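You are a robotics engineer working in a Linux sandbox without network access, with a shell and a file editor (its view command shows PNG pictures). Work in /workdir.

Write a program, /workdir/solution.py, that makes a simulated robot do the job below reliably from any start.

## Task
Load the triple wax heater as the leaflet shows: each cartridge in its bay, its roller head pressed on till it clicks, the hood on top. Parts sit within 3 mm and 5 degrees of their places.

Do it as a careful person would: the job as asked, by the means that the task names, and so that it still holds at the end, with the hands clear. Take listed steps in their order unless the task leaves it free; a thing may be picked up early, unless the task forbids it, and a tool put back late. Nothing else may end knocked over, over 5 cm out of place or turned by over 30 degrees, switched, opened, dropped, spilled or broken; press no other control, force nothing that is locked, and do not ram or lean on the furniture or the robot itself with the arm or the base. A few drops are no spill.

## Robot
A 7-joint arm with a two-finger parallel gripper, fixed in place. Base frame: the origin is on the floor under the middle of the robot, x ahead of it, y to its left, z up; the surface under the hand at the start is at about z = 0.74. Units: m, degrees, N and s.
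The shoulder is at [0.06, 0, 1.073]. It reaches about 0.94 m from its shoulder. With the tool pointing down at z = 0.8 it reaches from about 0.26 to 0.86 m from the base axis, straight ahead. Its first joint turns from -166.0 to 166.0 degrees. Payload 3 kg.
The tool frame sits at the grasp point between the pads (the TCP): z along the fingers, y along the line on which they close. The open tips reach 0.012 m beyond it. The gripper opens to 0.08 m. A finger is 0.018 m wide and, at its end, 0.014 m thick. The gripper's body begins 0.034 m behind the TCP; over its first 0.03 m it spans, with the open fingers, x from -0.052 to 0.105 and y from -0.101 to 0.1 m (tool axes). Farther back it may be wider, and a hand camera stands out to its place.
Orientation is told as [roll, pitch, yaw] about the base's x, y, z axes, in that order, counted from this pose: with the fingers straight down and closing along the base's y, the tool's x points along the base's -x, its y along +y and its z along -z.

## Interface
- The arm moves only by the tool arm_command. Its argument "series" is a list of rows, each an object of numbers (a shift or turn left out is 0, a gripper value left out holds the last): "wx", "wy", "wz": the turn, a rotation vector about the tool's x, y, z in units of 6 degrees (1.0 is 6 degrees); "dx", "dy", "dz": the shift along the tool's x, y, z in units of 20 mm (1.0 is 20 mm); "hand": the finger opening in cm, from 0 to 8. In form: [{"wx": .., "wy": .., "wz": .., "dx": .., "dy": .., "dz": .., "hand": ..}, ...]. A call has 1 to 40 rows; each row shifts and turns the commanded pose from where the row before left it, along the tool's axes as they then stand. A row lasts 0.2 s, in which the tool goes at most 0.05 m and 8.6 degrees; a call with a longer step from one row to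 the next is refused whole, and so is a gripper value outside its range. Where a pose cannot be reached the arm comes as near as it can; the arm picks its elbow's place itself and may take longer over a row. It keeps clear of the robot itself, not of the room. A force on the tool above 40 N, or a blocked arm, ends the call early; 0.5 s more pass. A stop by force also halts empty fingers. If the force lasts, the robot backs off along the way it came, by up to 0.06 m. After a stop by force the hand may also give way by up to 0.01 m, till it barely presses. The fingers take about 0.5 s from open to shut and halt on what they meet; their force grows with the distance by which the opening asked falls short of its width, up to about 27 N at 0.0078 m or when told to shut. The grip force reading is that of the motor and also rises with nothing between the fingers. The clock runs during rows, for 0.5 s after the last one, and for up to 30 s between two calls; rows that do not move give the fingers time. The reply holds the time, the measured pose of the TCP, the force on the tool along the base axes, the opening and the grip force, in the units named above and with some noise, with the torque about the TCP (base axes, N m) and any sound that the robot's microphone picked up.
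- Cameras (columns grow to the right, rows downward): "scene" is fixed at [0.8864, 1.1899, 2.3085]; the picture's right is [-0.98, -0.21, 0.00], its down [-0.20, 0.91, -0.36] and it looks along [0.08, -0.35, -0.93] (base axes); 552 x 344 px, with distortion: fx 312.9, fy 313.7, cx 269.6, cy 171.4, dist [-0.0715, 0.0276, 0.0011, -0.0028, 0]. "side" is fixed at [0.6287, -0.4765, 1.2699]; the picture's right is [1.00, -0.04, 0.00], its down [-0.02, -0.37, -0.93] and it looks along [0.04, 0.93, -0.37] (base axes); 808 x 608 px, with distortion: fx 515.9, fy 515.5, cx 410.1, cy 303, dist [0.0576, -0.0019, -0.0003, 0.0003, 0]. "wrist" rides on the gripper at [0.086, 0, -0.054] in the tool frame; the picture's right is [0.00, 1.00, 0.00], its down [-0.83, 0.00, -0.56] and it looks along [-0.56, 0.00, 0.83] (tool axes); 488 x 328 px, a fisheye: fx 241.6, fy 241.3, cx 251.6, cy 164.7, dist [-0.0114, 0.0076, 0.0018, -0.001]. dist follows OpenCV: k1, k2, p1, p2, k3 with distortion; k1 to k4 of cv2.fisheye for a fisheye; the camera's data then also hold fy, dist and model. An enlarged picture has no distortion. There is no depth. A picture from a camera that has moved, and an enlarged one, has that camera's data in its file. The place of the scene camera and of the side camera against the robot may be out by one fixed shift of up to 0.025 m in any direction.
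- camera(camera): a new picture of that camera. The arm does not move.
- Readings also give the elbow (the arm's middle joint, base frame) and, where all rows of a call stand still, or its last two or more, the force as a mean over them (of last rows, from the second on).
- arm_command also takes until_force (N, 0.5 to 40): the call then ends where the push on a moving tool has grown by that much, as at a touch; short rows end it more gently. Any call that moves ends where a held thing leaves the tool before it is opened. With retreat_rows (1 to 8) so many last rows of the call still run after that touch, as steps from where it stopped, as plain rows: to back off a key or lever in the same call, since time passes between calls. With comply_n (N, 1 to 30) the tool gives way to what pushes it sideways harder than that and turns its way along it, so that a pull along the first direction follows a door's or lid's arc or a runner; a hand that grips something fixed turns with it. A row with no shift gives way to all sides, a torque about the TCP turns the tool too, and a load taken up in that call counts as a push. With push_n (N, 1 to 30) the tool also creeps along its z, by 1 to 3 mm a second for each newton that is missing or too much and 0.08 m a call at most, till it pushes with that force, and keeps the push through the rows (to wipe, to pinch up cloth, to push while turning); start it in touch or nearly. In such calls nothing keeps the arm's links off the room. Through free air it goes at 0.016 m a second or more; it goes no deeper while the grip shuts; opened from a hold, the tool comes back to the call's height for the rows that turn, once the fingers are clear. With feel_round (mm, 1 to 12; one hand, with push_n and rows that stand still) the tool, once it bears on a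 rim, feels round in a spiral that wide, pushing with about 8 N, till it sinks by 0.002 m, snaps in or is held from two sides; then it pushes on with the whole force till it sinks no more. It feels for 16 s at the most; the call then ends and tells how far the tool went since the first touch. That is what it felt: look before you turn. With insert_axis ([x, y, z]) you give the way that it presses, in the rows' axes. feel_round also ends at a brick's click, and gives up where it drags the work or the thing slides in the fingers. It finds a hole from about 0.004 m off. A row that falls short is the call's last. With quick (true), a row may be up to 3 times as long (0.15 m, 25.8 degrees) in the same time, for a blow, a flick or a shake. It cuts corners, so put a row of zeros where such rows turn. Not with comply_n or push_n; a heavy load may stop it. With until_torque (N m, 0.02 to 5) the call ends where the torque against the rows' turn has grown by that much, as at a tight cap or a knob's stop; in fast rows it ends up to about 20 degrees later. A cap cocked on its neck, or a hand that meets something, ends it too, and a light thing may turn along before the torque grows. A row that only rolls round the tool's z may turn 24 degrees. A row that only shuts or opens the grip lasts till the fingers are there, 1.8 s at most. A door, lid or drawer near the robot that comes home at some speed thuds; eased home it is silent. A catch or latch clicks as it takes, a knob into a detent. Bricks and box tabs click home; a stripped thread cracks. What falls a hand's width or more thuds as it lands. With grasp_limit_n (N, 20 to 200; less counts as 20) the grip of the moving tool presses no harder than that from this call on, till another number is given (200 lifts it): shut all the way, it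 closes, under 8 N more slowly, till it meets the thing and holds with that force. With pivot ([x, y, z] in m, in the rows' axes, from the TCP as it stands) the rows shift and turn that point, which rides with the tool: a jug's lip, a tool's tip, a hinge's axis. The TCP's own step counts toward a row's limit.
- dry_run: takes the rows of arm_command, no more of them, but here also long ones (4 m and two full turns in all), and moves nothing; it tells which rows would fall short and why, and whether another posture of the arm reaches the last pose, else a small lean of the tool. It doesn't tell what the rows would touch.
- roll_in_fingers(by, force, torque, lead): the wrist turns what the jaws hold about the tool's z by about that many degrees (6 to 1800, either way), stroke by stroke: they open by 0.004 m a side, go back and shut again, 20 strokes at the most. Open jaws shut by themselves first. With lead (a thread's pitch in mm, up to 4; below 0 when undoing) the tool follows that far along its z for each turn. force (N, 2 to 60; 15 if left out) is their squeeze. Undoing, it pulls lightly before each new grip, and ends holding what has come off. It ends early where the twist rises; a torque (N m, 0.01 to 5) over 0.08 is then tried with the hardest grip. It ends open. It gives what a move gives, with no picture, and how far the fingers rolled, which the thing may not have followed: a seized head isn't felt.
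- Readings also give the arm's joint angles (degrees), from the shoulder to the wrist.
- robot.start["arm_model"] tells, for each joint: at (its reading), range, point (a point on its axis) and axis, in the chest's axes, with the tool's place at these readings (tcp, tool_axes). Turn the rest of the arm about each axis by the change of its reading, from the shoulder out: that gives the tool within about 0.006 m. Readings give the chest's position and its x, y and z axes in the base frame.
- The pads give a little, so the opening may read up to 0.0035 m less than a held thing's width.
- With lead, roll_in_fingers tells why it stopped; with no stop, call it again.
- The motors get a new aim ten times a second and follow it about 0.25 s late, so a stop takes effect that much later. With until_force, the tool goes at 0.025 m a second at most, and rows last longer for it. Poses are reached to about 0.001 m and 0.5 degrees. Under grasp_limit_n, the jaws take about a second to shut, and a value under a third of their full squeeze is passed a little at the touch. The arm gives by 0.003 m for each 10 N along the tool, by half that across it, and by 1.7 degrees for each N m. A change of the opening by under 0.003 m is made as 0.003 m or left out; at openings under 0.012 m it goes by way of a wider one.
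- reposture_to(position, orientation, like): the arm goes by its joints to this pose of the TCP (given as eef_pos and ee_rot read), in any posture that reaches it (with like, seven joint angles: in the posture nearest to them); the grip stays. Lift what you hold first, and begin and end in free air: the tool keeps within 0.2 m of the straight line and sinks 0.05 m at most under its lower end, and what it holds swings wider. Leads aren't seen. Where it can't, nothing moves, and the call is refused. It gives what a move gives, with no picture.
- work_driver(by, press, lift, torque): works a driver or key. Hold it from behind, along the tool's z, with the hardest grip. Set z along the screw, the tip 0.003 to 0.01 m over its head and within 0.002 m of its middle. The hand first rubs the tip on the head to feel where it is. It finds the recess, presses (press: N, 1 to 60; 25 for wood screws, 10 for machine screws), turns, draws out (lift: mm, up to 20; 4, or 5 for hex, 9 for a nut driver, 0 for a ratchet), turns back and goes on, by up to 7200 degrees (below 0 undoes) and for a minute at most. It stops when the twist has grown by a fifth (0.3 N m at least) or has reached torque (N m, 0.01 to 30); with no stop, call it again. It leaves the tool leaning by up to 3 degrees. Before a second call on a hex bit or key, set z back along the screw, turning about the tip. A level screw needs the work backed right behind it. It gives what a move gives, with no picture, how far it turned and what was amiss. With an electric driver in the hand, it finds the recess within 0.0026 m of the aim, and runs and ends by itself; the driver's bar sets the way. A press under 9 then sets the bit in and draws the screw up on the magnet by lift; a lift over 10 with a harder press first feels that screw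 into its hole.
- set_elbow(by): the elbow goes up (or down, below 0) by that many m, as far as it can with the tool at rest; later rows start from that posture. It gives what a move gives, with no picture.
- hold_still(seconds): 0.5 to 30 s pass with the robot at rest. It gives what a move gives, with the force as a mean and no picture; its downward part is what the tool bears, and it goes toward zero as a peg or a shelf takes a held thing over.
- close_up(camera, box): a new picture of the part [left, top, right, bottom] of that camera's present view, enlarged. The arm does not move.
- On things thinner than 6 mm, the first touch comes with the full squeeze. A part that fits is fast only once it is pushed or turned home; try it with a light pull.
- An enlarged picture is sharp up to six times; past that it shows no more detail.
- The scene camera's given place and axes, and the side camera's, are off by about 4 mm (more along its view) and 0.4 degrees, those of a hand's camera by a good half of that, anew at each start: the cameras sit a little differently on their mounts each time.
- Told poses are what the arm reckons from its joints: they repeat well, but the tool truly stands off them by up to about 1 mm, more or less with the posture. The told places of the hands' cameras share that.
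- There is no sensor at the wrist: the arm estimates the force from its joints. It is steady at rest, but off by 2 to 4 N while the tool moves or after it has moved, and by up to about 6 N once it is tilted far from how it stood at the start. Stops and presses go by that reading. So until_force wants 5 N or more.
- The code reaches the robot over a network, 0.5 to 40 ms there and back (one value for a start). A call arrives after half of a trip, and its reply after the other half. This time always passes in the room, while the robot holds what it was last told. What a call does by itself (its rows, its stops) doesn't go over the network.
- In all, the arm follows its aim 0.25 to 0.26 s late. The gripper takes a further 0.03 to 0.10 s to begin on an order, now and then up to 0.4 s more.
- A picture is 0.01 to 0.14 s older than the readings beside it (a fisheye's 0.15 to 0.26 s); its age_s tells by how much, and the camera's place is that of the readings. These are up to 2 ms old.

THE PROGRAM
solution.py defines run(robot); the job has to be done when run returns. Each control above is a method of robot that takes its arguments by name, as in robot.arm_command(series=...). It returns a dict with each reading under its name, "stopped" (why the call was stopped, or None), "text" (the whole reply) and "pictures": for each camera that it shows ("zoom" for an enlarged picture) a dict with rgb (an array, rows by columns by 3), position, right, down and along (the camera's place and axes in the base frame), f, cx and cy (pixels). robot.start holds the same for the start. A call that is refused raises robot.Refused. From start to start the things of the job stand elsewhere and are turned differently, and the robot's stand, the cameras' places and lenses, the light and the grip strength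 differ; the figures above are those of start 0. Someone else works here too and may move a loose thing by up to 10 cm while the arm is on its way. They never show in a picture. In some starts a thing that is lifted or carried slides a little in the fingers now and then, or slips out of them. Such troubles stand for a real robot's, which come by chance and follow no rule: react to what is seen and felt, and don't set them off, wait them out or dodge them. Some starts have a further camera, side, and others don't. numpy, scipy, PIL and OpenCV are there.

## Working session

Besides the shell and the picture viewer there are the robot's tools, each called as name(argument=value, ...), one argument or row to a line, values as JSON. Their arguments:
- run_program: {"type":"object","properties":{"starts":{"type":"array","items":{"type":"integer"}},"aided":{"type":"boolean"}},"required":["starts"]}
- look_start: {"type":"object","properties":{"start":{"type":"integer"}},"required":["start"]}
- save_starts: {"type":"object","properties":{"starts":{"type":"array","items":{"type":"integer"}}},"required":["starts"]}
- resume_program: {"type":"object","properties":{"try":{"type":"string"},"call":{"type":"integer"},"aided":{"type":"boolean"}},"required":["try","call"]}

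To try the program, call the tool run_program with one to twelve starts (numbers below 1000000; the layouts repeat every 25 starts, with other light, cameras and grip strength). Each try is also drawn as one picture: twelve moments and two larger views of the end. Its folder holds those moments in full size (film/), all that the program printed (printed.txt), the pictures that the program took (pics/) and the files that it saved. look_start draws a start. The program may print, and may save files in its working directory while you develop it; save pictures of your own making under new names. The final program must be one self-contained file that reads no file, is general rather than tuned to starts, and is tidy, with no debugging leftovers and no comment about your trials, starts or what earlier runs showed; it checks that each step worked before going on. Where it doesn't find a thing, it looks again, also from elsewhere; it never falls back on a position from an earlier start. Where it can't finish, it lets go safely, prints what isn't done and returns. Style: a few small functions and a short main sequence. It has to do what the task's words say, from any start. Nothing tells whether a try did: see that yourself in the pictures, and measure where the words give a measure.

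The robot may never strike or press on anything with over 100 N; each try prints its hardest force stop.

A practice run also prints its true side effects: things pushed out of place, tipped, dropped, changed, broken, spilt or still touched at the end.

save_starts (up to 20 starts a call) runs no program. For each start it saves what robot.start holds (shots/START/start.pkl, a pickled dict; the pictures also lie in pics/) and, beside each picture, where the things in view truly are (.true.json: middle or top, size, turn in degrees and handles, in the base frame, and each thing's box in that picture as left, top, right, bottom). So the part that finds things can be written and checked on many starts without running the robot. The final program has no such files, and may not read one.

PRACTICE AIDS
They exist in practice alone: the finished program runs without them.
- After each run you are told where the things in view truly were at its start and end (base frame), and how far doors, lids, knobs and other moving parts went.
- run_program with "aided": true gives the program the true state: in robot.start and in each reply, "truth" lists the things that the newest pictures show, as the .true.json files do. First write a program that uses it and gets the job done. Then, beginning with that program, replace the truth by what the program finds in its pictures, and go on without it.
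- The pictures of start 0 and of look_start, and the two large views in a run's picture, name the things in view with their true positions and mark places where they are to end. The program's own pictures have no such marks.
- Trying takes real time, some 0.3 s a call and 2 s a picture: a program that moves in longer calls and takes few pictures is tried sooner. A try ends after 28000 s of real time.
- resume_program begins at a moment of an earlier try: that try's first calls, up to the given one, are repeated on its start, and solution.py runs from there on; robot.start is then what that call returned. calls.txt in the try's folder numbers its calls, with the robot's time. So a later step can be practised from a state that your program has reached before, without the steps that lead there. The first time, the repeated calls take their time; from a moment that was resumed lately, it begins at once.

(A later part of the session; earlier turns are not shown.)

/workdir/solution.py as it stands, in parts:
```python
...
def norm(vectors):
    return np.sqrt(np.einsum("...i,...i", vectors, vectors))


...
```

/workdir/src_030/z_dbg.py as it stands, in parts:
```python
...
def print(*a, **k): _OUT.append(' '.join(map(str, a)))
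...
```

```bash
cd /workdir; python3 - <<'E'
import numpy as np
# heater x y yaw; honey, rose, aloe, hood, wide, narrow, medium: x y z yaw (mm, deg), as told by the runs
T='''154 309 517 -41 259 561 809 139 309 518 809 -41 360 474 809 139 309 517 866 139 259 561 870 -40 309 518 871 140 360 474 870 -41
155 556 169 174 622 162 809 -6 557 169 809 174 491 176 809 173 557 168 866 -6 623 162 871 173 557 169 870 -7 491 176 870 173
156 573 -24 -38 522 18 809 142 572 -24 809 142 625 -65 809 -39 573 -25 866 142 522 18 871 -39 572 -24 870 -39 625 -65 870 141
157 448 448 -40 397 491 809 -40 448 449 809 -40 498 406 809 -40 448 449 866 140 397 491 871 140 448 449 871 -40 498 406 870 140
158 285 566 -86 281 632 809 94 285 567 809 -86 290 501 809 -86 284 567 866 -86 281 632 870 -86 285 568 871 -86 290 501 871 -86
159 372 453 -51 330 505 809 -51 372 454 809 -51 414 401 809 -51 373 453 866 129 331 505 871 -51 372 454 871 129 414 401 871 129
160 414 589 32 358 555 809 32 415 590 809 32 471 624 809 32 415 589 866 -148 358 555 870 -148 415 590 870 -148 471 624 870 31
161 466 541 180 532 541 809 0 466 541 809 180 401 542 809 0 467 541 866 -1 532 541 870 -1 466 541 871 0 401 542 870 0
162 340 557 -31 284 592 809 149 340 557 809 -32 396 523 809 -32 340 556 866 -31 284 592 871 -31 340 557 870 148 396 523 870 149
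163 359 504 133 405 455 809 -47 359 504 809 -47 315 552 809 -47 360 503 866 -47 405 455 871 133 359 504 871 -47 315 552 870 -48
164 366 441 -42 318 486 809 -42 367 441 809 -42 416 397 809 -42 367 441 866 -43 318 486 871 138 367 441 871 -42 416 397 871 138
165 482 479 68 457 418 809 -112 481 480 809 -112 507 540 809 -112 483 479 866 68 457 418 870 -112 481 480 870 -113 507 540 870 -112
166 409 612 22 348 587 809 -158 409 611 809 -158 471 637 809 -158 410 612 866 -158 348 587 870 22 409 611 870 -158 471 637 870 -158
167 573 94 -180 639 94 809 -180 573 94 809 180 507 94 809 0 574 94 866 180 640 94 871 0 573 94 870 -1 507 94 870 0
168 451 510 121 485 454 809 -59 452 511 809 121 418 567 809 121 451 510 866 -59 485 454 871 120 451 511 871 -59 418 567 870 -59
169 408 460 -143 461 500 809 38 408 459 809 -142 355 420 809 37 408 460 866 38 461 500 870 -142 408 460 871 37 355 420 870 37
170 361 543 47 317 494 809 -133 361 542 809 47 406 591 809 -133 361 543 866 -132 317 494 871 -133 361 543 871 -133 406 591 871 47
171 385 498 9 320 488 809 -171 385 498 809 -171 451 510 809 -171 386 498 866 9 320 488 870 -171 385 498 870 9 451 510 871 9
172 317 474 142 368 432 809 141 317 474 809 142 265 515 809 -38 317 473 866 -39 368 432 871 -40 317 474 871 141 265 516 871 142
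173 446 577 -32 390 613 809 -33 445 578 809 -32 501 542 809 147 446 576 866 -32 390 613 870 -32 445 578 871 148 501 542 871 147
174 438 590 -173 504 598 809 7 438 590 809 -173 372 582 809 -173 437 590 866 -173 504 598 870 -173 438 590 870 7 372 582 871 7
175 414 416 -37 361 457 809 -37 414 416 809 143 466 376 809 -37 415 416 866 142 361 457 871 143 414 417 871 -37 466 376 870 -38
176 417 488 -45 370 535 809 -44 418 488 809 -45 465 441 809 -45 418 488 866 -45 370 535 871 136 418 488 871 135 465 442 871 135
177 575 111 -117 606 170 809 -117 575 111 809 -118 545 53 809 63 575 112 866 -117 606 170 871 -117 575 111 870 62 545 53 870 -117
178 335 556 -32 280 590 809 -32 336 556 809 148 392 521 809 148 336 555 866 148 280 590 870 -32 336 556 870 148 392 521 871 148'''
W=[]
for l in T.split('\n'):
    v=np.array(l.split(),float); s,hx,hy,yaw=v[:4]; P=v[4:].reshape(7,4)
    ax=np.array([np.cos(np.radians(yaw)),np.sin(np.radians(yaw))])
    G=np.c_[[hx,hy]+np.outer([-66,0,66,0,-66,0,66],ax),[809]*3+[866]+[870.5]*3]
    W.append((np.linalg.norm(P[:,:3]-G,axis=1).max(),abs((P[:,3]-yaw+90)%180-90).max()))
print(len(W),'worst mm, deg:',np.max(W,0))
E
echo "slips: $(cat runs/03[0-3]_*/printed.txt | grep -c slipped) in $(grep -l slipped runs/03[0-3]_*/printed.txt | wc -l) tries; loaded: $(grep -l 'heater is loaded' runs/03[0-3]_*/printed.txt | wc -l)"; cat runs/03[0-3]_*/printed.txt | sed -E 's/the (honey|rose|aloe|wide|narrow|medium) /the /' | sort | uniq -c; md5sum solution.py runs/03[0-3]_*/solution.py | cut -c1-32 | uniq -c
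```

```text
25 worst mm, deg: [2.06155281 2.        ]
slips: 25 in 10 tries; loaded: 25
      1 Looking again: the cartridge has been slid aside.
      5 Looking again: the cartridge slipped out of the fingers.
      2 Looking again: the head is not as expected.
     12 Looking again: the head slipped out of the fingers.
      1 Looking again: the hood is not as expected.
      8 Looking again: the hood slipped out of the fingers.
     25 The heater is loaded.
     26 3ac26802a5587a01d49f00a31aeb4cfe
```

View /workdir/runs/033_start176/film.png

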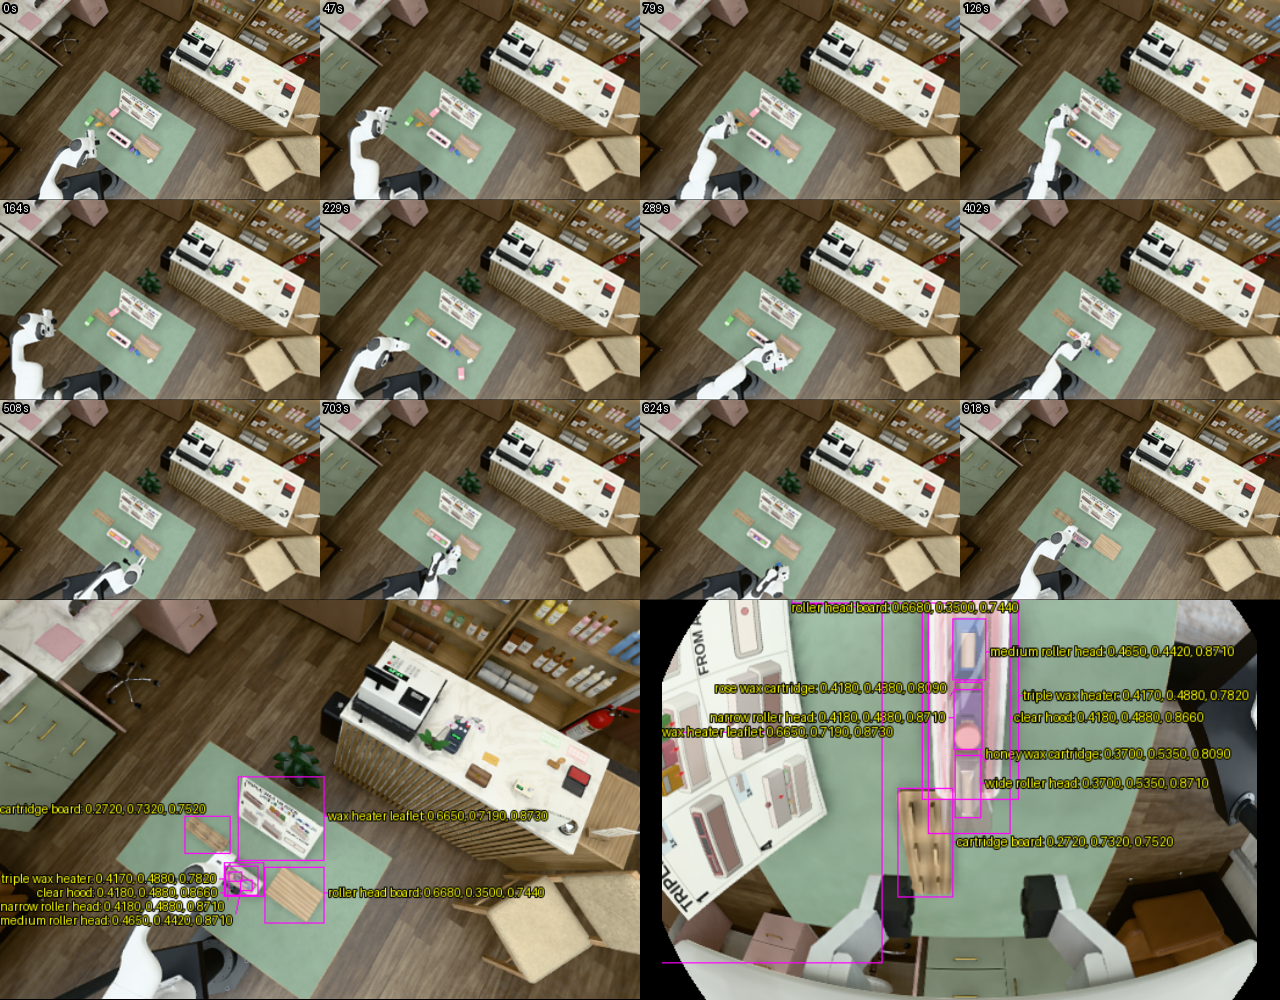

